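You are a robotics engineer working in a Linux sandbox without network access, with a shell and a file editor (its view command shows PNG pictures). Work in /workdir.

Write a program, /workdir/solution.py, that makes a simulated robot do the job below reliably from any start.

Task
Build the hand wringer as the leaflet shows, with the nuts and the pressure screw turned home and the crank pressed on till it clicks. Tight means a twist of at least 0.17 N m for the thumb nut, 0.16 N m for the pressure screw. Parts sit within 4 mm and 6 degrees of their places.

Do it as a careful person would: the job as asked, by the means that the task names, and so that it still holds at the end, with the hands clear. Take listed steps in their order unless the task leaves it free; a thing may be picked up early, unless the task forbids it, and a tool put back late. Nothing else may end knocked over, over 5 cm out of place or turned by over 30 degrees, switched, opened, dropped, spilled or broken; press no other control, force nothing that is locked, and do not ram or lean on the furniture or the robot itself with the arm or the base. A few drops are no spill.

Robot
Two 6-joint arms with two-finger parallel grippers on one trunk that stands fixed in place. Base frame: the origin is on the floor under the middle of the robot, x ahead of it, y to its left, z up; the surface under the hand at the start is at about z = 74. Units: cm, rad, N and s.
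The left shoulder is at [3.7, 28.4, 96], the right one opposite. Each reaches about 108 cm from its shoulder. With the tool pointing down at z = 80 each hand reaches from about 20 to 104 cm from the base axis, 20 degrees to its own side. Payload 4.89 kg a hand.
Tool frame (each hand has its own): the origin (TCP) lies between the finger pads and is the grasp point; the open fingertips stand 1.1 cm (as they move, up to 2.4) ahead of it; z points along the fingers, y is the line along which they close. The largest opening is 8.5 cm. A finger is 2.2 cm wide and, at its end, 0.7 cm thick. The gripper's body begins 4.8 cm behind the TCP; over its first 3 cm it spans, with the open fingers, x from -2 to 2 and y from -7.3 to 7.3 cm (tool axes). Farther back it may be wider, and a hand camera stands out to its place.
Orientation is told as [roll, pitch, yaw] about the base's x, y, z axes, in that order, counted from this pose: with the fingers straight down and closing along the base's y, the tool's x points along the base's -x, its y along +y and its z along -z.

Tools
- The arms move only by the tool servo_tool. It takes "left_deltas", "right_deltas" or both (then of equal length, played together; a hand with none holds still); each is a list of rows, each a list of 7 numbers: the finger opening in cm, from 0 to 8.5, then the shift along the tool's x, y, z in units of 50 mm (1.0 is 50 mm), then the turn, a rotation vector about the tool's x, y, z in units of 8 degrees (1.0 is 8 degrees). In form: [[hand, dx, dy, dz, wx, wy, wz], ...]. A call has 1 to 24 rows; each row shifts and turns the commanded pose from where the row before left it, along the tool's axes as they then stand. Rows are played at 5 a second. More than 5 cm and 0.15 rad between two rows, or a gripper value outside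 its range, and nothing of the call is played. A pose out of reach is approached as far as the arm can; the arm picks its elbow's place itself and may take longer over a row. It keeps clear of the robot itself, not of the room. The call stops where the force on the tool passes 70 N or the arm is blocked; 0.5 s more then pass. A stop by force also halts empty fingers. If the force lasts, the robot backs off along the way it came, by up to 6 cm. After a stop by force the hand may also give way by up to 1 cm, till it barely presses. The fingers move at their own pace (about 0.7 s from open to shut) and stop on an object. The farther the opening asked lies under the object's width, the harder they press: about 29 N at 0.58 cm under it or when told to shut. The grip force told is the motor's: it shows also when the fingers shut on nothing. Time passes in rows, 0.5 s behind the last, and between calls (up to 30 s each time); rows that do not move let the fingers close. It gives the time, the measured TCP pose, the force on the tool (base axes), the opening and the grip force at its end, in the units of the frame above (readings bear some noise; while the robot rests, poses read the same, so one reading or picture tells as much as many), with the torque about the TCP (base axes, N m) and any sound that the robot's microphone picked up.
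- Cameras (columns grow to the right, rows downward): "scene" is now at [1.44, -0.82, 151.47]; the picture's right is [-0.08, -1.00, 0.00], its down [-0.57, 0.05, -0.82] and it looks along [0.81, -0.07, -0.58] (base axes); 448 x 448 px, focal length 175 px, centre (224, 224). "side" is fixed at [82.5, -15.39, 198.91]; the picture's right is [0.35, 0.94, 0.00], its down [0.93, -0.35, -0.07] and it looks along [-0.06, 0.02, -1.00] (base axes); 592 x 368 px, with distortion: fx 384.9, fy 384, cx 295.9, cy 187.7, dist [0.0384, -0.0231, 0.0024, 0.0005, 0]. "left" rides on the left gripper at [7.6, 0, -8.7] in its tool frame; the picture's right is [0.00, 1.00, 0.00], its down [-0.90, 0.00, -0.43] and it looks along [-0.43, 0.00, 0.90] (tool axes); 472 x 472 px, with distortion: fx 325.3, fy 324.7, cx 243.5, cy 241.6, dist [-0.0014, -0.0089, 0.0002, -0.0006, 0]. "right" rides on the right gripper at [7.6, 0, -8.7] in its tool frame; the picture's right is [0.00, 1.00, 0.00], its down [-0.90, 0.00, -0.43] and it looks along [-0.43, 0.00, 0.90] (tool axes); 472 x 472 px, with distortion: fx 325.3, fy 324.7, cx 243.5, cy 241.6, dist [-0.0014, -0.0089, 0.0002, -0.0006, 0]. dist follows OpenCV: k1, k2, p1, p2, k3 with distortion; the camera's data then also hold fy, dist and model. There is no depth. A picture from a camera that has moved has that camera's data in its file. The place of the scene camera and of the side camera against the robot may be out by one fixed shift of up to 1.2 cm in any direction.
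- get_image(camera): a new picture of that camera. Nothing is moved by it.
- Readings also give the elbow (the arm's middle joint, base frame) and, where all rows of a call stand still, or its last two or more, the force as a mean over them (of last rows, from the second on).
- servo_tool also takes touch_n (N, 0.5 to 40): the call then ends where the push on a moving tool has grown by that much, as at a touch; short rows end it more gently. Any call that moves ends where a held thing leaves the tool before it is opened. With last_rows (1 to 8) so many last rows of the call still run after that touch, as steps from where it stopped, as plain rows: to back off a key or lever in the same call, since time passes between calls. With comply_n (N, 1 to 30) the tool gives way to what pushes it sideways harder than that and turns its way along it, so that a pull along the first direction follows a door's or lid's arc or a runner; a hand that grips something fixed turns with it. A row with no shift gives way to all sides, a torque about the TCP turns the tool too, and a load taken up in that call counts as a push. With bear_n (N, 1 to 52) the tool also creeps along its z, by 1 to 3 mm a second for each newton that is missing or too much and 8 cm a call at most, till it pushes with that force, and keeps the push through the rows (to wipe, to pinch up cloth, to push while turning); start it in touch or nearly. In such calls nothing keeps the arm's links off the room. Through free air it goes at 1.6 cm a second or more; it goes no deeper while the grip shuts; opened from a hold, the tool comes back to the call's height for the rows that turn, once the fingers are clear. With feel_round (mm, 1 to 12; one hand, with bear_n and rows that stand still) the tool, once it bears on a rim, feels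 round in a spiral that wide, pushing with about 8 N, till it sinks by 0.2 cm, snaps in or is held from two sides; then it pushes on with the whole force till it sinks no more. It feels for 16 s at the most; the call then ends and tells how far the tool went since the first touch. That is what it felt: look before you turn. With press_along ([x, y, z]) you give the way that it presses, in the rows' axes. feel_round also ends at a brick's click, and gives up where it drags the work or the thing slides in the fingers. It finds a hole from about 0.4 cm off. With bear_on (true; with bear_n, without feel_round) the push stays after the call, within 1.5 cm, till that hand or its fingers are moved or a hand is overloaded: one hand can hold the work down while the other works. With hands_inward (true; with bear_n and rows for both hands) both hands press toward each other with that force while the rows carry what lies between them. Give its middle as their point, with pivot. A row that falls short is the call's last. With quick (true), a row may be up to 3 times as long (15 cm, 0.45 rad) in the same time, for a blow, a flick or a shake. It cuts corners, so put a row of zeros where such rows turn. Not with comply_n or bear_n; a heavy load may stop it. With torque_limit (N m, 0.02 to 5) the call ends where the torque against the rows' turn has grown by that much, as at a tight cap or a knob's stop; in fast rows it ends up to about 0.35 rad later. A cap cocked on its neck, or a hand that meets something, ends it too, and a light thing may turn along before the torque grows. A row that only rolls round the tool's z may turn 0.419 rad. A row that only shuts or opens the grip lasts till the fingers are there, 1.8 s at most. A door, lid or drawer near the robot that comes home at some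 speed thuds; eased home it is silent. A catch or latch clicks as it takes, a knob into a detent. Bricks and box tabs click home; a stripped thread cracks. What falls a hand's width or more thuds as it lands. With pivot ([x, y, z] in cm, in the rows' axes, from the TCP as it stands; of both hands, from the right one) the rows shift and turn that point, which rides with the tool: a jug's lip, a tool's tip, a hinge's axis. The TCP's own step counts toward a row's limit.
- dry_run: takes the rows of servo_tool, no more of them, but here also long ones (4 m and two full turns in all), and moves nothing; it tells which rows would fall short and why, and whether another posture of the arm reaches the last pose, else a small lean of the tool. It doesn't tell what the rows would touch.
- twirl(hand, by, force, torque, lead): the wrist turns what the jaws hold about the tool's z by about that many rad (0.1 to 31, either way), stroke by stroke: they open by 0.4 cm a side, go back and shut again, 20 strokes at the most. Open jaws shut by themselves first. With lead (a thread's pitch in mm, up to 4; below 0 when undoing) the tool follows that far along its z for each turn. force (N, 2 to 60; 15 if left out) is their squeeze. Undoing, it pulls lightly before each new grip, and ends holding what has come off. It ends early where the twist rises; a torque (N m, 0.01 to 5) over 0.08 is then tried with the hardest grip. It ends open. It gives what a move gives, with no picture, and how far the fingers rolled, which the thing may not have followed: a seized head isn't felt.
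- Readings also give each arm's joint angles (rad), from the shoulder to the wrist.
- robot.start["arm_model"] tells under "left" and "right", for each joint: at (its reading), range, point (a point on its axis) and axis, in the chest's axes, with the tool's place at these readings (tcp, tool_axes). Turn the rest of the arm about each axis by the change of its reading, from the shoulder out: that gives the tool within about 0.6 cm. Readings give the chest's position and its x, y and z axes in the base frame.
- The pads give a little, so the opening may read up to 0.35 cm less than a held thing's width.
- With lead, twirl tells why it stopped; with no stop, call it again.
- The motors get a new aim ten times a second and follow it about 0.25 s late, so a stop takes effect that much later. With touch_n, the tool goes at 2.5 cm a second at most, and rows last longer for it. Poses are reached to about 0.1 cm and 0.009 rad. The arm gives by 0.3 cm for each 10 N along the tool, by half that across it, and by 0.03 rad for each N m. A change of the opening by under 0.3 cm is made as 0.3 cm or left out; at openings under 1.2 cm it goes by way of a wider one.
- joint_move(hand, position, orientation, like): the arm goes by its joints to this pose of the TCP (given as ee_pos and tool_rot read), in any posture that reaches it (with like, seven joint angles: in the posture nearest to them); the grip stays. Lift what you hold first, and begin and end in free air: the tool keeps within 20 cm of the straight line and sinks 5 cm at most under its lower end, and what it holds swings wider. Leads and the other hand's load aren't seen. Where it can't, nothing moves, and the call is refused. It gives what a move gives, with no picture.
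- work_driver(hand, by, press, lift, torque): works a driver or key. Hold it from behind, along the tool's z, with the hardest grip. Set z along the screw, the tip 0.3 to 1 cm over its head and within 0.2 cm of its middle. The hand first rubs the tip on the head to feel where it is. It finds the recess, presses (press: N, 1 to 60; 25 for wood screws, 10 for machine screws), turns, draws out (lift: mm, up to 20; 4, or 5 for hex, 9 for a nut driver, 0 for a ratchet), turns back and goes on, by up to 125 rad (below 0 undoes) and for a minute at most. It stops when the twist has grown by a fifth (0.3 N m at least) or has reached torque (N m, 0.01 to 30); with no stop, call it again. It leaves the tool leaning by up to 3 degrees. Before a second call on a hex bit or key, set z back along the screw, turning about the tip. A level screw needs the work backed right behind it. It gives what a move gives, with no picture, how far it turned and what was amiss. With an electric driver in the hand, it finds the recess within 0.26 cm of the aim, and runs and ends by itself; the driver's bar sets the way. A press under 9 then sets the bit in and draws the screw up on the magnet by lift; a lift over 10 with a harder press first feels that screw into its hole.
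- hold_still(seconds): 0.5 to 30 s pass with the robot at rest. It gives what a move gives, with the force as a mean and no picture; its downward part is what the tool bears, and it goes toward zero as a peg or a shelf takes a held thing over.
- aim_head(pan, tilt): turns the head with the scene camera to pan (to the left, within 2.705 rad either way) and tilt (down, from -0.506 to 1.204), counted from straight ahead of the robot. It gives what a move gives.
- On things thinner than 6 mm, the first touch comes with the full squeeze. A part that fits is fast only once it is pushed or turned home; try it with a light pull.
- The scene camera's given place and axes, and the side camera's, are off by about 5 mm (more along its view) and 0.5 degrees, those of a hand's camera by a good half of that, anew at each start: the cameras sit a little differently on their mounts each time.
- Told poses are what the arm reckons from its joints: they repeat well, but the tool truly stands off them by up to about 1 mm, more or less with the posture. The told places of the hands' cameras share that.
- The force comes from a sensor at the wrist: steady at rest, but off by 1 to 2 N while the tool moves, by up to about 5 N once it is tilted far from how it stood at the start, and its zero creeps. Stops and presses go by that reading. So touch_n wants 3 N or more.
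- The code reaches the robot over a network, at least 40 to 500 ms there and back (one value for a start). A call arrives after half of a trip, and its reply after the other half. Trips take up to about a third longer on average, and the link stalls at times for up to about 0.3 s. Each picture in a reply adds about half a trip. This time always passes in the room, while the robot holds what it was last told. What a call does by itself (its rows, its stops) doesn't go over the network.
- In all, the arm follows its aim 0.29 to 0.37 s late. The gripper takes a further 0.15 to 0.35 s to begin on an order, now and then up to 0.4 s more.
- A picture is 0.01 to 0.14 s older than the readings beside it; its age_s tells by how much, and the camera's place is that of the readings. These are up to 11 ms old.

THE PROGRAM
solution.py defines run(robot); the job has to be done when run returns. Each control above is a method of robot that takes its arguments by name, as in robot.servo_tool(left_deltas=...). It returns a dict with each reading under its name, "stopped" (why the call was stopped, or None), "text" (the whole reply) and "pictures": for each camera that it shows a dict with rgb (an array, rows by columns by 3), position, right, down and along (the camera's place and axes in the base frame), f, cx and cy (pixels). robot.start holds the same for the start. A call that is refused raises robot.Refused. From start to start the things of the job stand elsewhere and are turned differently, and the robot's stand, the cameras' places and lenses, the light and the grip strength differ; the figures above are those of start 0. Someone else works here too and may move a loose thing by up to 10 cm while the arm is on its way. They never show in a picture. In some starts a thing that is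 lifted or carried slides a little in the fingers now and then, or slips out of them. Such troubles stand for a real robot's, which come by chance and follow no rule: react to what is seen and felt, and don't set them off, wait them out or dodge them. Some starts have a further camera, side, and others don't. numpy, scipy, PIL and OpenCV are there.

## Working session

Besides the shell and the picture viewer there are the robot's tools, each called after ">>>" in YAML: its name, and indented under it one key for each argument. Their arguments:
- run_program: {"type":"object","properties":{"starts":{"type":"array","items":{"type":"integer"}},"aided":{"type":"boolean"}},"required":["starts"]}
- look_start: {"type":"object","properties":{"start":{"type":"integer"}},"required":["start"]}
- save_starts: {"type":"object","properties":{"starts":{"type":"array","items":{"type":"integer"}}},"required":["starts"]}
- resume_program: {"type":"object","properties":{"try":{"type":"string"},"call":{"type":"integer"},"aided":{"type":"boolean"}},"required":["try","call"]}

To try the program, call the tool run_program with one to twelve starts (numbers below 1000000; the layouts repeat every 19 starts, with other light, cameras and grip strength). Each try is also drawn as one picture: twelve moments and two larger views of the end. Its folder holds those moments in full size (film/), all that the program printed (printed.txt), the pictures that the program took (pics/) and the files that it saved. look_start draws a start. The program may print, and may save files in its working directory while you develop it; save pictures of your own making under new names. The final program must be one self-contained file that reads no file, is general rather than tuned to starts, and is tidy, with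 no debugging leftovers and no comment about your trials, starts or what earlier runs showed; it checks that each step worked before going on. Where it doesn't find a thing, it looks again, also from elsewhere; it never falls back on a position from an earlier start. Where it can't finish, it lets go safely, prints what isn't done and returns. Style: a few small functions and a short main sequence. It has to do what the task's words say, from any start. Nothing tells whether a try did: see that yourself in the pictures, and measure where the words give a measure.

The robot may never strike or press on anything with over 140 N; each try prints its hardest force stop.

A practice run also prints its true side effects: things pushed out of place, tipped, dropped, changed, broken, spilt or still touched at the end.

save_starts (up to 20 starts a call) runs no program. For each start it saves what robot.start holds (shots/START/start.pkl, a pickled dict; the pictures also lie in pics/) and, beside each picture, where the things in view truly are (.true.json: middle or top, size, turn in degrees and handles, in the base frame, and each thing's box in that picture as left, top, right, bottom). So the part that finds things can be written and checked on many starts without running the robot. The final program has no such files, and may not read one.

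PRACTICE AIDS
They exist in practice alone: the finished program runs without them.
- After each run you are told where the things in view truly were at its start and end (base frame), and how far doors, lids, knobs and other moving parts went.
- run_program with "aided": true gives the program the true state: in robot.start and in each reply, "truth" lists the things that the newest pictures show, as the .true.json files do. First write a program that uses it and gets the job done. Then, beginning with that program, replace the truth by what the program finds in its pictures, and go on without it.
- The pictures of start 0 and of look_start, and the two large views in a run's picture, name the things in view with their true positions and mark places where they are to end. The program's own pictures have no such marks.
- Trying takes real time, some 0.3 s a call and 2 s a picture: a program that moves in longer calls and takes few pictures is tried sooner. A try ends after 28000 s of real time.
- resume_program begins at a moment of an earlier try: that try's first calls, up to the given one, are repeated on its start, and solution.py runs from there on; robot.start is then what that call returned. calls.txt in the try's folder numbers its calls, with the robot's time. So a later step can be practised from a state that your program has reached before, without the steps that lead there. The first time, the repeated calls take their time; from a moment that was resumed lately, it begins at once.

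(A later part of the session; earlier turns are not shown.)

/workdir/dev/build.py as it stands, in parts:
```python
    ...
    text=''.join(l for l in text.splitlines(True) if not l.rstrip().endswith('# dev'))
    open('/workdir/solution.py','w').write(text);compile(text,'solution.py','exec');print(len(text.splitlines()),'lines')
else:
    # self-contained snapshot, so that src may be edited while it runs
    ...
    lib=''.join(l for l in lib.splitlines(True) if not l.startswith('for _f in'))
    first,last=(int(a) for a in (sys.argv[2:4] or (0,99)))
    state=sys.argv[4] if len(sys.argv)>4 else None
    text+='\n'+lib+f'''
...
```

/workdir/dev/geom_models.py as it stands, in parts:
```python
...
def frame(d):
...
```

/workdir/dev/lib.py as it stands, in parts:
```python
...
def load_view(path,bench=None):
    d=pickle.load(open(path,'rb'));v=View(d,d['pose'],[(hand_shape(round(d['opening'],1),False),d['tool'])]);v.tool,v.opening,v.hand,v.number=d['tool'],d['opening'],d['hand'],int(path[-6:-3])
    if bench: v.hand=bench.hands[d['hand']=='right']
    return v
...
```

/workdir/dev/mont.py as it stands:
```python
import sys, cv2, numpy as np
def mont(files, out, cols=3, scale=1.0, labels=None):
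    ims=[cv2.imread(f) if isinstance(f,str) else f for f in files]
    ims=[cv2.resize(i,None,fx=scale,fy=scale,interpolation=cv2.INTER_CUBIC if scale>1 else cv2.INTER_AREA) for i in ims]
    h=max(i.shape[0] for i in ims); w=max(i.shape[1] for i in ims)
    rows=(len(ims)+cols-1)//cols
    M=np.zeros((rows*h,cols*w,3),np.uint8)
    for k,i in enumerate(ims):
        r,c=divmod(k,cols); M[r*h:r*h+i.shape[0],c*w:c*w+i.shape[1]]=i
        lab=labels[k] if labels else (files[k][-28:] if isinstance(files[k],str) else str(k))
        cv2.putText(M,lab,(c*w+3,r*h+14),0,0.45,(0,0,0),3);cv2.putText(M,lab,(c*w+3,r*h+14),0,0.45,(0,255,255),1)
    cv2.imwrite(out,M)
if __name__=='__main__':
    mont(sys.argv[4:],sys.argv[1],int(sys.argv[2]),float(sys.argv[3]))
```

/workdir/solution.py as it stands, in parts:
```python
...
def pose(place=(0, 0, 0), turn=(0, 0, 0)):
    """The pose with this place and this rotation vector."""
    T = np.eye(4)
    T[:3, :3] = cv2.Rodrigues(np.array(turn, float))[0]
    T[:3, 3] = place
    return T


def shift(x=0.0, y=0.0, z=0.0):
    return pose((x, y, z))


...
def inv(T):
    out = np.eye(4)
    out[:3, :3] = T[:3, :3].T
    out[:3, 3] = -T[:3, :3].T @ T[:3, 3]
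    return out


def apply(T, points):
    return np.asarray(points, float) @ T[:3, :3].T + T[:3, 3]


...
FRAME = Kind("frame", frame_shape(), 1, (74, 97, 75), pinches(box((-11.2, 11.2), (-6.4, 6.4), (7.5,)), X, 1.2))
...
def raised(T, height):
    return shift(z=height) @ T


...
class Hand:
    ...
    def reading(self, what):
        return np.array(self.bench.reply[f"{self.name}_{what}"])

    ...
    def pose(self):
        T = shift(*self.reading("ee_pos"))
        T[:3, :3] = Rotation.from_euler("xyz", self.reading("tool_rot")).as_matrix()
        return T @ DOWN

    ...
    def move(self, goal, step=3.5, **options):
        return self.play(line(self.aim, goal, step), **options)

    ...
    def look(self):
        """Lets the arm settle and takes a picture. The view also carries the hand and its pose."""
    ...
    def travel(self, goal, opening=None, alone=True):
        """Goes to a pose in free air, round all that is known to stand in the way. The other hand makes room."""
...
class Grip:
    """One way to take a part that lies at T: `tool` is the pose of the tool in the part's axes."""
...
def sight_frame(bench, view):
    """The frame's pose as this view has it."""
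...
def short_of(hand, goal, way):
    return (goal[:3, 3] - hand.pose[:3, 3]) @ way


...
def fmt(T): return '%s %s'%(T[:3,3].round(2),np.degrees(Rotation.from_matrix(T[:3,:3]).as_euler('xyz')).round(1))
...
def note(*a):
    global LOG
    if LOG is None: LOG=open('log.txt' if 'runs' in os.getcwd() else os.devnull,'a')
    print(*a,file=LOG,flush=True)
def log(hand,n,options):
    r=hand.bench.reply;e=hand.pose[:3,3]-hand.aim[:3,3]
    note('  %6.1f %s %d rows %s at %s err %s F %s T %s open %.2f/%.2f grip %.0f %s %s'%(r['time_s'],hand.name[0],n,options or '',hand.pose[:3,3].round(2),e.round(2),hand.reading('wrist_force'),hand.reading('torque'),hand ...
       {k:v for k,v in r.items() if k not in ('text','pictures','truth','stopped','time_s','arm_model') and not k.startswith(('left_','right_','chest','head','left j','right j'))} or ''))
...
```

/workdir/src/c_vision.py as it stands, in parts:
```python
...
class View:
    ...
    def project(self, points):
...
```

```bash
cd /workdir; cat > dev/lg.sh <<'E'
#!/bin/bash
# lg.sh run_start from to [width] [keepT]: compact log; from/to are line numbers or /patterns/
T='s/ T \[[^]]*\]//'; [ -n "$5" ] && T=''
sed -n "$2,$3p" /workdir/runs/$1/log.txt | grep -v "  view" | sed "s/ rows//; s/err \[[^]]*\]//; s/{.touch_n.: /t/; s/  */ /g; s/\[ /[/g; s/ \]/]/g; s/stopped in row/STOP/; s/(right hand): //; s/(left hand): //; s/the force on the tool changed[^{]*/touch/; s/, .stopped in.*//; s/{.stopped in.*//; s/np.float64//g; $T" | cut -c1-${4:-170}
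E
dev/lg.sh 026_start1 '/===== 21/' '$'
```

```text
===== 21 feed board cpu 59
carry feed board right -0.4 [0. 0. 0.95] [75.47 2.02 85.39] [162.7 21.8 -95.]
 1912.6 r 23 at [56.31 -36.96 87.82] F [-0.3 0.8 -0.4] open 8.52/8.50 grip 0 
sight feed board [-0.149 0.194 -0.045 -0. 0. -0.006] 0.84 101 [56.69 -36.73 73.92] [0. -0. -1.]
 1916.2 r 5 at [56.21 -36.73 79.56] F [0. 0.8 -0.7] open 5.80/5.80 grip 0 
 1918.3 r 6 t6} at [56.2 -36.71 76.6] F [0.3 0.8 -0.6] open 5.80/5.80 grip 0 
 1920.4 r 3 at [56.18 -36.72 76.61] F [-1. 0.8 1.] open 4.40/3.40 grip 29 
 1922.1 r 4 at [56.18 -36.72 80.61] F [-0.4 0.7 -1.9] open 4.40/3.40 grip 28 
 1928.1 r 24 at [77.71 -1.46 104.37] F [-0.1 -0.3 0.9] open 4.40/3.40 grip 29 
 1931.6 r 13 at [77.64 2.09 88.33] F [-0.7 -0.7 1.1] open 4.40/3.40 grip 29 
held feed board ([-0.05, 0.01, -0.0, -0.0, -0.0, -0.0], (0.62)) ([-0.25, 0.01, 0.11, -0.0, 0.0, -0.0], (0.64)) 
sight frame [0. 0. 0. 0. 0. 0.] 0.0 0 [68.6 2.34 73.99] [-0. -0.2 -88.4]
 1934.8 r 3 at [75.49 2. 87.27] F [-0.4 -0.5 1.3] open 4.40/3.40 grip 29 
 1936.6 r 5 t4} at [75.48 1.98 86.09] F [-0.3 -0.6 1.2] open 4.40/3.40 grip 29 
 1939.1 r 8 t4} at [75.42 2.04 85.51] F [-1.6 -0.4 1.5] open 4.40/3.40 grip 29 STOP 8 touch
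brought feed board 0 0.08
 1940.9 r 3 at [75.5 2.02 85.51] F [-0.8 -0.7 1.9] open 5.20/5.20 grip 0 
 1943.4 r 3 t10} at [76.59 0.49 89.04] F [-0.5 -0.6 1.5] open 5.20/5.20 grip 0 
sight frame [-0.037 0.077 -0.05 -0.001 -0. 0.001] 0.73 76 [68.57 2.41 73.94] [-0. -0.2 -88.3]
sight feed board [-0.159 -0.007 -0.083 -0.001 -0.026 -0.001] 0.73 169 [74.62 2.57 82.13] [1.5 -0.3 -88.4]
TRUTH [('wringer frame', [68.6, 2.4, 84.9], -88.0, 0), ('feed board', [74.7, 2.5, 82.8], 92.0, 0), ('feed board', [64.4, -49.0, 74.5], 4.0, 0)]
=== saved 22 time 1944.7
===== 22 feed board cpu 60
carry feed board right 0 [0. 0. 0.95] [61.65 2.22 85.29] [-161.7 -0.2 -88.4]
 1951.1 r 24 at [64.46 -48.96 98.19] F [0.6 -0.2 0.4] open 8.52/8.50 grip 0 
 1953.6 r 8 at [64.49 -49.06 87.77] F [0.5 0.2 0.6] open 8.52/8.50 grip 0 
sight feed board [-0.282 0.062 0.026 -0. 0. -0.001] 0.83 138 [64.28 -48.98 73.87] [1.000e-01 0.000e+00 -1.764e+02]
 1957.2 r 5 at [64.28 -48.98 79.41] F [0.4 0.2 0.7] open 5.80/5.80 grip 0 
 1959.2 r 6 t6} at [64.29 -48.98 76.38] F [0.4 0.1 0.4] open 5.80/5.80 grip 0 
 1961.1 r 3 at [64.29 -48.97 76.39] F [0.1 0.1 0.6] open 4.40/3.40 grip 29 
 1962.7 r 4 at [64.35 -48.99 80.37] F [0.5 -0.1 -0.8] open 4.40/3.40 grip 29 
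 1968.5 r 24 at [59.75 2.19 104.29] F [0.2 0.2 -1.8] open 4.40/3.40 grip 29 
 1971.6 r 11 at [59.86 2.13 88.27] F [0.2 0.3 -1.4] open 4.40/3.40 grip 29 
held feed board ([0.0, -0.02, 0.04, 0.0, 0.01, 0.0], (0.62)) ([-0.0, -0.02, 0.07, 0.0, 0.01, 0.01], (0.62)) 
sight frame [-0.011 0.001 0.013 -0. -0. 0.] 0.54 42 [68.57 2.38 73.98] [-0. -0.2 -88.3]
 1974.8 r 3 at [61.62 2.18 87.16] F [-0.2 0.7 -1.2] open 4.40/3.40 grip 29 
 1976.7 r 5 t4} at [61.63 2.19 85.96] F [0. 0.7 -1.2] open 4.40/3.40 grip 28 
 1979.3 r 8 t4} at [61.66 2.19 85.28] F [1. 0.6 -0.1] open 4.40/3.40 grip 29 STOP 8 touch
brought feed board 0 -0.08
 1981.1 r 3 at [61.56 2.17 85.28] F [0.3 0.5 -0.4] open 5.24/5.20 grip 0 
 1983.6 r 3 t10} at [60.31 2.17 89.09] F [0.2 0.4 -0.8] open 5.24/5.20 grip 0 
sight frame [-0.001 0.005 -0.001 -0. 0. -0.002] 0.45 144 [68.58 2.38 73.97] [-0. -0.2 -88.4]
sight feed board [0.156 0.071 -0.018 0.003 0.005 -0.002] 0.64 216 [62.54 2.31 82.21] [-0.3 -0. -88.5]
TRUTH [('wringer frame', [68.6, 2.4, 84.9], -88.0, 0), ('feed board', [74.7, 2.5, 82.8], 92.0, 0), ('feed board', [62.6, 2.2, 82.8], 92.0, 0)]
=== saved 23 time 1984.8
===== 23 crank cpu 61
carry crank right -0.4 [0. 0. -3.3] [64.8 -13.05 84.01] [-179.8 32.7 -178.3]
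 1991.7 r 24 at [66.89 -22.41 98.26] F [-0.8 -0.2 1.4] open 8.52/8.50 grip 0 
 1995.0 r 12 at [66. -19.74 84.63] F [-0.4 -0.4 1.6] open 8.52/8.50 grip 0 
sight crank [0.002 0.202 -0.004 -0. -0.001 -0.011] 0.52 115 [64.74 -15.89 75.08] [-90. -0. 18.1]
 1998.8 r 3 at [65.93 -19.64 80.03] F [-0.6 -0.3 1.4] open 2.40/2.40 grip 0 
 2000.8 r 6 t6} at [65.95 -19.62 76.98] F [-0.5 0. 1.5] open 2.40/2.40 grip 0 
 2003.1 r 3 at [65.94 -19.62 76.98] F [-0.6 -0.1 1.9] open 1.00/0.00 grip 32 
 2004.7 r 4 at [65.94 -19.61 80.98] F [-0.6 -0.4 -0.5] open 1.00/0.00 grip 32 
 2011.7 r 24 at [65.11 -16.85 88.09] F [0.2 0.1 -2.1] open 1.00/0.00 grip 32 
 2014.8 r 11 at [64.93 -16.07 84.12] F [-0.3 1.2 -2.5] open 1.00/0.00 grip 31 
held crank ([-0.03, -0.03, 0.07, -0.02, 0.01, -0.0], (0.48)) ([-0.03, -0.02, 0.07, -0.02, 0.01, -0.0], (0.49)) 
sight frame [0.043 -0.002 0.014 0.001 0.001 -0.003] 0.38 268 [68.62 2.38 73.99] [-0.1 -0.1 -88.6]
 2017.6 r 1 at [64.79 -15.3 84.1] F [-0.1 0.9 -2.9] open 1.00/0.00 grip 32 
 2020.3 r 12 t4} at [64.81 -14.35 83.99] F [-0.3 1. -2.2] open 1.00/0.00 grip 32 STOP 10 touch
 2021.5 r 2 at [64.82 -14.1 83.99] F [-0.5 0.5 -2.5] open 1.00/0.00 grip 32 
 press 1.13 [-0.2 -0.5 -0.3]
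 2022.8 r 2 at [64.78 -13.91 83.98] F [-0.6 0.9 -1.9] open 1.00/0.00 grip 32 
 press 0.94 [-0.3 -0.1 0.3]
 2024.1 r 2 at [64.75 -13.17 83.99] F [0. -6.8 -2.4] open 1.00/0.00 grip 32 
 press 0.2 [0.6 -7.7 -0.5]
 2025.3 r 2 at [64.7 -13.02 84.01] F [-0.9 -9.7 -0.7] open 1.00/0.00 grip 32 {'heard': 'snap'}
 press 0.05 [-0.3 -10.6 1.2]
 2026.3 r 1 at [64.68 -13.07 83.99] F [-0.9 -3.1 -3.3] open 1.04/0.00 grip 33 
crank released at [15.46 -0.08 8.72] [-80.4 -0.2 0.]
 2028.2 r 3 at [64.67 -13.07 83.98] F [-0.2 0.8 -1.5] open 1.84/1.84 grip 0 
 2031.1 r 4 t10} at [61.92 -12.99 88.17] F [-0.1 0.8 -1.5] open 1.84/1.84 grip 0 
=== saved 24 time 2031.1
===== 24 hanging the crank straight cpu 63
 2036.9 r 24 at [69.06 -16.63 90.64] F [0.4 0.1 0.9] open 8.52/8.50 grip 0 
 2038.6 r 4 at [69.1 -16.64 86.45] F [0.7 0.3 0.8] open 8.52/8.50 grip 0 
crank hangs [0.11 0.02 -0.08 0.05 -0. 0.] 0.3148950185791004
sight frame [0.015 0.069 -0.086 0. -0.003 0.001] 0.41 251 [68.61 2.45 73.89] [0.1 -0.1 -88.4]
 2041.8 r 3 at [69.08 -16.45 81.41] F [0.2 -0.2 0.9] open 7.04/7.00 grip 0 
 2043.9 r 6 t6} at [69.08 -16.46 78.33] F [0.3 0.3 0.7] open 7.04/7.00 grip 0 
 2046.6 r 3 at [69.08 -16.46 78.33] F [0.3 0.1 0.6] open 2.16/1.18 grip 27 
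 2048.6 r 3 at [69.07 -16.46 78.33] F [0.4 0.1 0.4] open 3.96/4.00 grip 0 
 2050.7 r 6 at [69.11 -16.43 86.37] F [0.8 -0.1 0.2] open 3.96/4.00 grip 0 
crank hangs [0.12 0.05 -0.05 0.03 -0. 0.01] 0.3071356231266666
=== saved 25 time 2052.0
 2056.7 r 17 at [41.7 -57.94 109.71] F [0.6 -0.1 0.5] open 3.96/4.00 grip 0 
```

```bash
cd /workdir; dev/lg.sh 026_start1 412 470 200; grep -h -B3 "snap" runs/026_start2/log.txt | cut -c1-150
```

```text
 573.4 l 7 at [67.14 13.58 99.48] F [-1. -0.3 -2.7] open 2.16/2.20 grip 0 
=== saved 9 time 573.4
===== 9 top roller cpu 47
carry top roller left 0 [0. 0. -0.3] [68.63 2.39 87.8] [-179.8 -0. 91.6]
 579.3 l 24 at [57.7 29.23 89.58] F [-0.3 -0.1 -0.3] open 8.52/8.50 grip 0 
sight top roller [0.048 -0.1 -0.031 0. 0.001 -0.001] 0.61 157 [57.77 29.05 76.75] [-0. -0. -180.]
 582.9 l 5 at [57.8 29.01 80.88] F [-1. 0.1 -0.2] open 5.24/5.20 grip 0 
 584.9 l 6 t6} at [57.78 29.02 77.92] F [-1. 0.1 0.1] open 5.24/5.20 grip 0 
 586.9 l 3 at [57.78 29.03 77.94] F [-0.7 0.5 0.3] open 3.76/2.80 grip 29 
 588.6 l 4 at [57.75 29.04 81.87] F [-0.1 -0.3 -4.7] open 3.76/2.80 grip 28 
 594.4 l 24 at [68.57 2.34 98.22] F [-0.2 -0.2 -4.1] open 3.76/2.80 grip 28 
held top roller ([-0.01, -0.03, -0.05, -0.0, 0.01, -0.0], (0.54)) ([-0.01, -0.03, -0.05, -0.0, 0.01, -0.0], (0.54)) 
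sight frame [-0.014 0.041 0.043 0.001 -0.001 0.001] 0.49 345 [68.56 2.44 74.] [-0.2 0.1 -88.4]
 597.4 l 2 at [68.63 2.41 96.78] F [-0.8 -0.1 -4.5] open 3.76/2.80 grip 28 
 603.1 l 24 t4} at [68.68 2.34 89.88] F [-0.9 0.3 -4.] open 3.76/2.80 grip 28 
 605.0 l 5 t4} at [68.64 2.34 88.34] F [-0.8 -0.3 -3.9] open 3.76/2.80 grip 28 
 607.2 l 8 t4} at [68.64 2.35 87.96] F [-0.6 -0.8 -1.9] open 3.76/2.80 grip 28 STOP 8 touch
brought top roller 0 0.17
 609.3 l 3 at [68.64 2.36 87.97] F [-0.4 0.2 0.3] open 4.61/4.56 grip 0 
 614.1 l 7 t10} at [68.65 2.42 97.96] F [-0.5 0.1 0.1] open 4.61/4.56 grip 0 
sight frame [0.021 0.027 0.028 0.001 -0. 0.001] 0.48 612 [68.59 2.44 74.01] [-0.2 0.1 -88.4]
sight top roller [0.107 0.015 0.49 0.061 0.002 -0.002] 0.6 170 [68.73 2.43 87.13] [0.2 -3.6 91.5]
TRUTH [('wringer frame', [68.6, 2.4, 84.9], -88.0, 0), ('top roller', [68.8, 2.3, 86.7], -179.0, 90)]
TROUBLE the top roller doesn't sit right 615.4
 618.2 l 7 at [60.77 8.15 107.51] F [-0.7 -1. -1.4] open 8.52/8.50 grip 0 
 624.3 l 17 at [41.65 57.85 110.04] F [-1. -0.3 0.2] open 8.52/8.50 grip 0 
 628.8 r 18 at [63.01 -3.9 107.27] F [0.8 -0.2 -0.2] open 8.52/8.50 grip 0 
frame 0.41 [68.6 2.41 73.95] [-0.1 0. -88.4]
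carry top roller right 0 [0. 0. -0.3] [68.64 2.5 87.79] [179.9 -3.5 -88.4]
 634.1 r 10 at [68.82 2.41 99.88] F [-0.1 -0.4 0.3] open 8.52/8.50 grip 0 
sight top roller [-0.007 -0.121 0.021 -0.001 0. -0.002] 0.43 159 [68.72 2.31 87.15] [0.2 -3.5 91.4]
 637.7 r 5 at [68.74 2.41 91.37] F [-0.2 -0.2 0.3] open 5.20/5.20 grip 0 
 639.7 r 6 t6} at [68.7 2.41 88.39] F [0.1 0. 0.2] open 5.20/5.20 grip 0 
 641.8 r 3 at [68.7 2.41 88.4] F [-0.2 -0.2 0.3] open 3.76/2.80 grip 29 
 643.5 r 4 at [68.68 2.4 92.37] F [0.2 -0.4 -4.3] open 3.76/2.80 grip 29 
 645.0 r 3 at [68.56 2.61 98.37] F [0.4 0. -4.6] open 3.76/2.80 grip 28 
held top roller ([-0.04, -0.05, 0.07, -0.0, 0.0, 0.01], (0.42)) ([-0.13, 0.03, 0.5, -0.0, 0.07, 0.0], (0.58)) SLID
sight frame [0.029 -0.028 0.012 -0.004 -0.006 -0.] 0.49 417 [68.63 2.38 73.96] [0.2 -0.2 -88.4]
 648.0 r 2 at [68.61 2.39 97.43] F [0.1 -0.1 -3.9] open 3.76/2.80 grip 29 
 653.7 r 24 t4} at [68.61 2.34 90.4] F [-0.1 -0.1 -3.8] open 3.76/2.80 grip 29 
 655.5 r 5 t4} at [68.63 2.37 88.93] F [0.1 -0.1 -3.9] open 3.76/2.80 grip 28 
 657.9 r 8 t4} at [68.65 2.36 88.4] F [-0.6 0. -1.8] open 3.76/2.80 grip 28 STOP 8 touch
brought top roller 0 0.06
 659.8 r 3 at [68.66 2.37 88.4] F [-0.2 -0.2 0.6] open 4.61/4.56 grip 0 
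 664.6 r 7 t10} at [68.59 2.35 98.44] F [0.1 -0.2 -0.3] open 4.61/4.56 grip 0 
sight frame [0.041 0.017 -0.029 -0.001 -0.003 -0.] 0.47 647 [68.66 2.41 73.92] [0.2 -0.2 -88.4]
sight top roller [0.168 -0.059 0.047 -0.012 0. 0.005] 0.58 160 [68.78 2.37 86.64] [-0.1 0.8 91.9]
TRUTH [('wringer frame', [68.6, 2.4, 84.9], -88.0, 0), ('top roller', [68.8, 2.3, 86.7], -178.0, 90)]
=== saved 10 time 665.9
===== 10 top bearing cpu 49
carry top bearing right 0 [0. 0. 1.8] [68.91 -8.75 95.92] [-1.799e+02 1.000e-01 -1.784e+02]
   press 0.16 [  0.2 -12.4  -1. ]
  1956.5 r 2 rows  at [ 67.01 -34.28  84.06] err [ 0.02 -0.66  0.04] F [ -1.  -17.9  -4.1] T [-0.34  0.   -0.42] open 0.99/0.00 grip 38  
   press 0.07 [  0.2 -16.6  -1.1]
  1957.6 r 2 rows  at [ 66.94 -34.16  84.04] err [-0.04 -0.79  0.02] F [ -1.7 -20.2  -4.3] T [-0.39 -0.01 -0.45] open 0.99/0.00 grip 38  {'heard': 'sn
```

```bash
cd /workdir; python3 - <<'E'
s=open('dev/build.py').read()
s=s.replace("first,last=(int(a) for a in (sys.argv[2:4] or (0,99)))\n    state=sys.argv[4] if len(sys.argv)>4 else None",
"""extra=open(sys.argv.pop(2)).read() if sys.argv[1]=='exp' else ''
    first,last=(int(a) for a in (sys.argv[2:4] or (0,99)))
    state=sys.argv[4] if len(sys.argv)>4 else None""")
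s=s.replace("    open('/workdir/solution.py','w').write(text);compile(text,'solution.py','exec')\n","    text+=extra\n    open('/workdir/solution.py','w').write(text);compile(text,'solution.py','exec')\n") if s.count("compile(text,'solution.py','exec')\n")==1 else s
open('dev/build.py','w').write(s)
E
tail -5 dev/build.py
cat > dev/exp/probe_hand.py <<'E'

def probe(bench):
    F=bench.frame.pose
    pinch=max(sorted(FRAME.pinches,key=lambda p:apply(F,p[0])[0])[:2],key=lambda p:apply(F,p[0])[1])
    hand=bench.hands[0]
    for lean,out in (0.2,0),(0.2,0.6),(0.4,0),(0,1.5):
        gs=[Grip(hand,F,pinch,f,l) for f in (1,-1) for l in (lean,-lean)]
        gs=[g for g in gs if (F@g.tool)[0,0]<0 and (F@g.tool)[0,2]>-0.01]
        g=gs[0]
        hand.travel(shift(-out-3)@raised(F@g.tool,9),2.6)
        take=shift(-out)@sight_frame(bench,hand.look())@g.tool
        hand.move(raised(take,9),0.5,touch_n=6)
        hand.robot.hold_still(seconds=0.5);bench.reply=hand.robot.hold_still(seconds=1.0);F0,T0=hand.reading('wrist_force'),hand.reading('torque')
        st=hand.move(take,0.5,touch_n=6)
        note('PROBE',lean,out,st is not None,'short',round(short_of(hand,take,-Z),2),fmt(inv(F)@hand.pose))
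        if st:
            for k in range(3):
                hand.move(raised(hand.aim,-0.2));bench.reply=hand.robot.hold_still(seconds=1.0)
                R=hand.pose[:3,:3].T
                note('PROBE   F',(R@(hand.reading('wrist_force')-F0)).round(1),'T',(100*R@(hand.reading('torque')-T0)).round(1),fmt(inv(F)@hand.pose))
            other=bench.hands[1]
            for name in 'scene','right':
                cv2.imwrite('probe_%s_%s_%s.png'%(lean,out,name),hand.robot.get_image(camera=name)['pictures'][name]['rgb'][:,:,::-1])
        hand.move(raised(take,9),1.0)
STEPS=STEPS[:3]+[STEPS[14],('probe',probe)]
E
python3 dev/build.py exp dev/exp/probe_hand.py 0 5; tail -3 solution.py
```

```text
    except Exception: traceback.print_exc(file=sys.stdout);note(traceback.format_exc())
    print('steps',done,'time',bench.reply['time_s'],'cpu',round(time.process_time()))
'''
    text+=extra
    open('/workdir/solution.py','w').write(text);compile(text,'solution.py','exec')
                cv2.imwrite('probe_%s_%s_%s.png'%(lean,out,name),hand.robot.get_image(camera=name)['pictures'][name]['rgb'][:,:,::-1])
        hand.move(raised(take,9),1.0)
STEPS=STEPS[:3]+[STEPS[14],('probe',probe)]
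```

>>> run_program:
  starts: [1]
  aided: true

```text
start 1: the program ran to its end; ended at 299 s after 164 calls; force stops 0; side effects: none; picture: runs/027_start1/film.png
truly, at the start (base frame, cm): wringer frame middle [68.6, 2.4, 84.9], turned -88.0 degrees; drip pan middle [48.8, -28.8, 74.9], turned 6.0 degrees; bronze bearing middle [46.5, 15.3, 74.9], turned -83.0 degrees; bronze bearing middle [43.5, -18.8, 74.9], turned -106.0 degrees; middle bearing middle [50.5, -10.5, 75.9], turned -165.0 degrees; middle bearing middle [49.5, 9.3, 75.9], turned -81.0 degrees; top bearing middle [42.2, 4.1, 75.1], turned -89.0 degrees; top bearing middle [43.4, -11.9, 75.1], turned -109.0 degrees; drive roller middle [59.1, 22.0, 76.7], turned 90.0 degrees; top roller middle [57.8, 29.0, 76.7], turned -90.0 degrees; leaf spring middle [59.7, 54.5, 75.6], turned 139.0 degrees; thrust cup middle [83.4, -35.8, 74.7], turned 169.0 degrees; top bridge middle [57.2, 38.8, 75.0], turned 1.0 degrees; feed board middle [56.9, -36.7, 74.5], turned -1.0 degrees; feed board middle [64.4, -49.0, 74.5], turned 4.0 degrees; thumb nut middle [39.7, 14.5, 74.7], turned -106.0 degrees
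truly, at the end (base frame, cm): wringer frame middle [68.6, 2.4, 84.9], turned -88.0 degrees; drip pan middle [48.8, -28.8, 74.9], turned 6.0 degrees; bronze bearing middle [46.5, 15.3, 74.9], turned -83.0 degrees; bronze bearing middle [43.5, -18.8, 74.9], turned -106.0 degrees; middle bearing middle [50.5, -10.5, 75.9], turned -165.0 degrees; middle bearing middle [49.5, 9.3, 75.9], turned -81.0 degrees; top bearing middle [42.2, 4.1, 75.1], turned -89.0 degrees; top bearing middle [43.4, -11.9, 75.1], turned -109.0 degrees; drive roller middle [59.1, 22.0, 76.7], turned 90.0 degrees; top roller middle [57.8, 29.0, 76.7], turned -90.0 degrees; leaf spring middle [59.7, 54.5, 75.6], turned 139.0 degrees; thrust cup middle [83.4, -35.8, 74.7], turned 169.0 degrees; top bridge middle [68.7, 2.4, 94.2], turned -88.0 degrees; feed board middle [56.9, -36.7, 74.5], turned -1.0 degrees; feed board middle [64.4, -49.0, 74.5], turned 4.0 degrees; thumb nut middle [39.7, 14.5, 74.7], turned -106.0 degrees
steps 5 time 299.3 cpu 36
```

```bash
cd /workdir; grep PROBE runs/027_start1/log.txt; ls runs/027_start1/*.png
```

```text
PROBE 0.2 0 True short 1.9 [-11.15  -6.59  11.18] [-179.9   12.   -89.8]
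PROBE   F [-2.5  0.5 -3.7] T [11.2 13.4  1.7] [-11.15  -6.57  11.17] [-179.9   12.2  -89.8]
PROBE   F [-5.1  0.9 -7.1] T [10.8 18.4  0.8] [-11.13  -6.55  11.17] [-179.9   12.3  -89.8]
PROBE   F [ -5.6   2.  -11.3] T [20.3  1.7 -0.4] [-11.15  -6.48  11.16] [-179.8   12.6  -89.8]
PROBE 0.2 0.6 False short -0.01 [-11.2   -7.31   9.28] [180.   11.4 -89.8]
PROBE 0.4 0 False short 0.1 [-11.15  -6.81   9.4 ] [-179.9   22.9  -89.9]
PROBE 0 1.5 True short 4.38 [-11.19  -7.74  13.42] [-179.6    0.2  -89.8]
PROBE   F [-2.   0.9 -4. ] T [14.2 -7.5  0. ] [-11.19  -7.74  13.42] [-179.6    0.2  -89.8]
PROBE   F [-0.2  1.1 -7.3] T [ 13.4 -42.6   1.1] [-11.15  -7.66  13.37] [-179.6    0.7  -89.8]
PROBE   F [-0.5  1.  -9.9] T [ 11.6 -50.7   1.2] [-11.14  -7.62  13.35] [-179.5    1.   -89.9]
runs/027_start1/film.png
runs/027_start1/probe_0.2_0_right.png
runs/027_start1/probe_0.2_0_scene.png
runs/027_start1/probe_0_1.5_right.png
runs/027_start1/probe_0_1.5_scene.png
```

```bash
cd /workdir; python3 - <<'E'
import cv2,numpy as np
a=cv2.imread('runs/027_start1/probe_0_1.5_scene.png');b=cv2.imread('runs/027_start1/probe_0.2_0_scene.png');c=cv2.imread('start0/pics/000_scene.png')
f=lambda i,x,y:cv2.resize(i[y:y+110,x:x+110],None,fx=4,fy=4,interpolation=cv2.INTER_CUBIC)
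cv2.imwrite('dev/tmp/o.png',np.hstack([f(a,150,150),f(b,150,150),f(c,80,100)]))
E
```

```text
(no output)
```

View /workdir/dev/tmp/o.png

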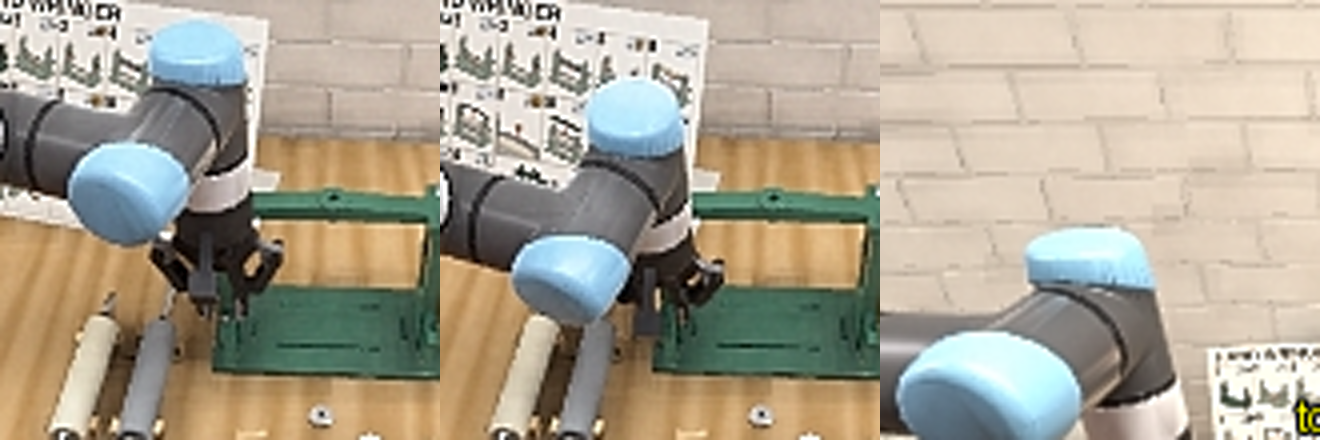

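```bash
cd /workdir; dev/lg.sh 026_start15 195 215 140;  dev/lg.sh 026_start15 628 672 140; for s in 0 1 2 6 8 15; do grep -B1 "^TRUTH" runs/026_start$s/log.txt | grep "^sight" | sed 's/  */ /g; s/\[ /[/g' | awk -v s=$s '{print s, $0}' ; done | python3 -c "
import sys,re,collections,numpy as np
d=collections.defaultdict(list)
for l in sys.stdin:
    m=re.match(r'(\d+) sight (.*?) \[(.*?)\] (\S+) (\d+)',l)
    v=np.array(m[3].split(),float);d[m[2]].append('%s/%s/%.2f/%.2f'%(m[4],m[5],np.linalg.norm(v[:3]),np.linalg.norm(v[3:5])))
for k,v in d.items(): print(k,' '.join(v))
"
```

```text
 347.0 r 2 at [56.91 2.42 80.02] F [0.5 -0.7 0.5] open 4.32/4.32 grip 0 
 349.4 r 6 t6} at [56.92 2.41 77.] F [0.3 -1.1 0.7] open 4.32/4.32 grip 0 
 351.6 r 3 at [56.91 2.41 76.99] F [0.4 -1. 0.9] open 2.91/1.92 grip 33 
 353.4 r 4 at [56.94 2.42 80.99] F [0.4 -1.1 -1.1] open 2.91/1.92 grip 33 
 355.6 r 21 at [56.97 2.44 98.56] F [0.5 -0.5 -0.6] open 1.92/1.92 grip 0 STOP 6 the held thing left the tool; the commanded {'heard': 'thud
TROUBLE the bronze bearing slipped out of the fingers 355.6
 360.9 r 20 at [41.92 -58. 110.05] F [1.1 0.2 0.3] open 1.92/1.92 grip 0 
 365.1 l 15 at [48.12 10.83 106.8] F [-0.3 0.4 1.2] open 8.48/8.50 grip 0 
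 370.0 l 8 at [68.52 10.42 106.89] F [-0.7 -0.3 0.2] open 8.48/8.50 grip 0 
 376.7 l 17 at [41.91 57.96 110.08] F [-0.3 -0.8 0.3] open 8.48/8.50 grip 0 
 381.8 r 20 at [67. -5.7 107.08] F [-0.2 -1. 0.4] open 8.51/8.50 grip 0 
 386.8 r 8 at [44.99 -5.72 107.14] F [0.9 -0.4 0.6] open 8.51/8.50 grip 0 
found thrust cup 0.51 [57.64 -10.71 73.99] [-0. 0. 116.5]
found top bearing 0.5 [56.26 10.87 73.99] [0. 0. -107.6]
found bronze bearing 0.45 [56.32 2.53 73.94] [-0. -0. -86.7]
found middle bearing 0.43 [68.72 -10.09 74.03] [-0. -0. 64.4]
found thumb nut 0.42 [67.44 -2.64 74.] [-0. 0. -96.9]
sight thumb nut [-0.06 -0.014 -0.005 0. 0. -0.005] 0.6 41 [64.04 -27.02 73.96] [0. 0. 36.9]
 995.1 r 2 at [64.04 -27.01 79.63] F [1.6 0.3 0.6] open 3.87/3.84 grip 0 
 997.4 r 6 t6} at [64.04 -27.01 76.66] F [1.9 0.1 0.4] open 3.87/3.84 grip 0 
 999.6 r 3 at [64.04 -27.01 76.68] F [1.7 0.5 0.8] open 2.48/1.44 grip 31 
 1001.4 r 4 at [64.06 -27. 80.6] F [1.7 0.3 -0.7] open 1.47/1.44 grip 0 STOP 4 the held thing left the tool; the commanded 
TROUBLE the thumb nut slipped out of the fingers 1001.4
 1004.5 r 10 at [55.73 -14.4 107.08] F [1.2 0.1 0.2] open 8.51/8.50 grip 0 
 1010.9 r 15 at [76.69 -18.79 106.97] F [0.8 0.5 -1.1] open 8.51/8.50 grip 0 
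 1015.8 r 8 at [75.05 -41.19 107.09] F [2.3 0.4 -0.7] open 8.51/8.50 grip 0 
 1020.7 r 8 at [53.08 -41.03 107.12] F [2.2 -0.4 -0.6] open 8.51/8.50 grip 0 
found thumb nut 0.61 [65.17 -19.39 74.02] [0. 0. 37.9]
found thumb nut 0.6 [71.79 -19.5 74.02] [-0. -0. 169.4]
found thumb nut 0.6 [63.83 -26.99 74.02] [-0. 0. -0.6]
found crank 0.57 [77.25 -31.35 75.11] [-90. -0. 1.]
frame plan [84.38 -14.71 73.97] [-0.1 -0.1 -92.9] -> [72.38 -12.71 73.97] [-0.1 -0.1 -92.9] ['thumb nut', 'thumb nut', 'thumb nut', 'thumb n
stopover thumb nut right (0, 0) [67.44 -2.64 74.] [-0. 0. -96.9] -> [57. 7.2 74.] [0. 0. 0.]
 1030.3 r 17 at [67.48 -2.6 82.54] F [1.1 0. 0.1] open 8.51/8.50 grip 0 
sight thumb nut [-0.073 0.009 -0.009 -0. 0. -0.003] 0.56 41 [67.37 -2.63 73.99] [-0. 0. -97.]
 1034.7 r 2 at [67.39 -2.61 79.72] F [1.1 0. 0.1] open 3.87/3.84 grip 0 
 1037.1 r 6 t6} at [67.35 -2.63 76.7] F [1.6 -0.4 0.] open 3.87/3.84 grip 0 
 1039.3 r 3 at [67.35 -2.62 76.71] F [1.4 -0.1 -0.3] open 2.43/1.44 grip 30 
 1041.0 r 4 at [67.41 -2.68 80.61] F [1.5 -0.3 -0.9] open 1.47/1.44 grip 0 STOP 4 the held thing left the tool; the commanded 
TROUBLE the thumb nut slipped out of the fingers 1041.0
 1046.4 r 21 at [41.93 -57.98 109.96] F [1.7 0. -0.1] open 1.47/1.44 grip 0 
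 1050.9 l 17 at [57.84 5.63 106.84] F [-0.3 0.3 1.5] open 8.51/8.50 grip 0 
 1057.1 l 14 at [76.86 5.78 106.89] F [-1.3 0.4 0.7] open 8.51/8.50 grip 0 
 1064.4 l 20 at [42.05 57.94 110.26] F [0.3 -0.5 0.9] open 8.51/8.50 grip 0 
 1069.6 r 20 at [76.74 -10.92 107.] F [1. -0.6 0.8] open 8.48/8.50 grip 0 
 1074.5 r 8 at [54.87 -11.02 107.] F [1.4 -0.5 0.6] open 8.48/8.50 grip 0 
found thumb nut 0.48 [71.97 -19.51 73.99] [0. 0. 74.9]
found thumb nut 0.46 [65.36 -19.41 73.99] [0. 0. 74.8]
found thumb nut 0.44 [67.52 -2.58 73.98] [-0. 0. -59.1]
frame plan [84.38 -14.71 73.97] [-0.1 -0.1 -92.9] -> [72.38 -12.71 73.97] [-0.1 -0.1 -92.9] ['thumb nut', 'thumb nut', 'thumb nut', 'thumb n
stopover thumb nut right (0, 0) [63.83 -26.99 74.02] [-0. 0. -0.6] -> [58. -43.8 74.] [0. 0. 0.]
 1082.7 r 18 at [63.89 -26.91 82.45] F [0.9 0. 0.5] open 8.48/8.50 grip 0 
drip pan 0.74/295/0.10/0.01 0.72/270/0.07/0.01 0.69/273/0.08/0.00 0.77/282/0.06/0.01 0.78/277/0.11/0.01 0.68/275/0.05/0.01
bronze bearing 0.73/35/0.04/0.01 0.7/40/0.05/0.01 0.7/33/0.13/0.01 0.63/32/0.17/0.01 0.63/39/0.06/0.01 0.57/44/0.07/0.01 0.0/0/0.00/0.00 0.0/0/0.00/0.00 0.58/37/0.17/0.01 0.0/0/0.00/0.00 0.72/34/0.07/0.01 0.67/35/0.04/0.01
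drive roller 0.56/163/0.31/0.05 0.58/156/0.18/0.01 0.53/155/0.14/0.01 0.48/158/0.06/0.01 0.51/156/0.02/0.01 0.5/161/0.28/0.04
middle bearing 0.6/56/0.04/0.01 0.48/73/0.10/0.01 0.62/53/0.11/0.02 0.54/60/0.11/0.02 0.59/55/0.05/0.01 0.45/68/0.05/0.00 0.44/16/0.06/0.00 0.48/16/0.04/0.00 0.4/23/0.04/0.00 0.56/18/0.06/0.00 0.65/54/0.06/0.01 0.55/54/0.04/0.01
top roller 0.62/150/0.19/0.01 0.6/170/0.50/0.06 0.58/160/0.18/0.01 0.66/170/0.20/0.03 0.64/172/0.19/0.03 0.63/165/0.18/0.01 0.68/149/0.30/0.03
top bearing 0.6/35/0.04/0.02 0.51/46/0.06/0.00 0.65/38/0.05/0.02 0.68/37/0.04/0.02 0.74/34/0.07/0.01 0.58/45/0.06/0.02 0.25/20/0.12/0.00 0.41/19/0.10/0.00 0.47/17/0.10/0.01 0.65/23/0.10/0.01 0.68/37/0.08/0.01 0.68/36/0.05/0.01
leaf spring 0.53/197/0.23/0.02 0.52/210/0.12/0.01 0.63/170/0.11/0.03 0.64/172/0.12/0.01 0.64/200/0.10/0.01 0.66/164/0.09/0.02
thrust cup 0.65/30/0.13/0.02 0.65/30/0.14/0.01 0.71/30/0.17/0.03 0.74/32/0.13/0.00 0.8/31/0.08/0.01 0.63/30/0.24/0.01
bridge 0.6/170/0.05/0.00 0.57/274/0.06/0.01 0.66/270/0.06/0.00 0.65/276/0.05/0.00 0.66/273/0.06/0.00 0.57/182/0.07/0.00
thumb nut 0.59/46/0.07/0.01 0.65/48/0.13/0.02 0.54/48/0.05/0.01 0.57/49/0.04/0.02 0.57/46/0.08/0.01 0.62/50/0.17/0.02 0.53/46/0.08/0.01 0.66/46/0.07/0.02 0.61/48/0.09/0.02 0.55/48/0.18/0.02 0.54/48/0.11/0.02 0.62/46/0.06/0.02
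pressure screw 0.3/113/0.13/0.00 0.33/112/0.26/0.01
feed board 0.73/169/0.18/0.03 0.64/216/0.17/0.01 0.82/219/0.10/0.04 0.78/219/0.26/0.01
```

```bash
cd /workdir; ls runs/026_start1/over | tr '\n' ' '; python3 - <<'E'
import glob,sys
sys.path.insert(0,'/workdir/dev')
exec(open('/workdir/dev/lib.py').read())
import re
ims=[]
for run in ('026_start1','026_start2'):
    L=open('runs/%s/log.txt'%run).read().splitlines()
    n=0;cnt={}
    for l in L:
        m=re.match(r'  view (\d+)',l)
        if m: n=int(m[1])
        m=re.match(r'sight (thrust cup|thumb nut|bronze bearing|top bearing) .*?\] \S+ \d+ \[(.*?)\]',l)
        if m:
            p=np.array(m[2].split(),float)
            if p[2]>75 or cnt.get(m[1]): continue
            cnt[m[1]]=1
            v=load_view('runs/%s/views/%03d.pk'%(run,n));u,w=v.project(p+(0,0,.7)).astype(int)
            ims.append(cv2.resize(cv2.rotate(v.rgb[w-50:w+50,u-50:u+50,::-1].astype(np.uint8),cv2.ROTATE_180),None,fx=3,fy=3,interpolation=cv2.INTER_CUBIC))
mont(ims,'dev/tmp/o.png',4)
E
```

```text
032_drip pan.jpg 037_drip pan.jpg 038_frame.jpg 038_held.jpg 039_drip pan.jpg 039_frame.jpg 040_bronze bearing.jpg 041_frame.jpg 041_held.jpg 042_frame.jpg 043_bronze bearing.jpg 044_bronze bearing.jpg 045_frame.jpg 045_held.jpg 046_frame.jpg 047_bronze bearing.jpg 048_drive roller.jpg 049_frame.jpg 049_held.jpg 050_drive roller.jpg 050_frame.jpg 051_middle bearing.jpg 052_frame.jpg 052_held.jpg 053_frame.jpg 054_middle bearing.jpg 055_middle bearing.jpg 056_frame.jpg 056_held.jpg 057_frame.jpg 058_middle bearing.jpg 059_top roller.jpg 060_frame.jpg 060_held.jpg 061_frame.jpg 061_top roller.jpg 064_top roller.jpg 065_frame.jpg 065_held.jpg 066_frame.jpg 066_top roller.jpg 067_top bearing.jpg 068_frame.jpg 068_held.jpg 069_frame.jpg 070_top bearing.jpg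 071_top bearing.jpg 072_frame.jpg 072_held.jpg 073_frame.jpg 074_top bearing.jpg 075_leaf spring.jpg 076_frame.jpg 076_held.jpg 077_frame.jpg 077_leaf spring.jpg 078_thrust cup.jpg 079_frame.jpg 079_held.jpg 080_frame.jpg 080_thrust cup.jpg 081_bridge.jpg 082_frame.jpg 082_held.jpg 083_bridge.jpg 083_frame.jpg 084_thumb nut.jpg 085_frame.jpg 085_held.jpg 086_frame.jpg 086_thumb nut.jpg 087_thumb nut.jpg 088_frame.jpg 088_held.jpg 089_frame.jpg 089_thumb nut.jpg 090_thumb nut.jpg 091_frame.jpg 091_held.jpg 092_frame.jpg 092_thumb nut.jpg 093_thumb nut.jpg 094_frame.jpg 094_held.jpg 095_frame.jpg 095_thumb nut.jpg 096_pressure screw.jpg 097_frame.jpg 097_held.jpg 098_frame.jpg 098_pressure screw.jpg 099_frame.jpg 099_pressure screw.jpg 100_feed board.jpg 101_frame.jpg 101_held.jpg 102_feed board.jpg 102_frame.jpg 103_feed board.jpg 104_frame.jpg 104_held.jpg 105_feed board.jpg 105_frame.jpg 106_crank.jpg 107_frame.jpg 107_held.jpg 108_frame.jpg 
```

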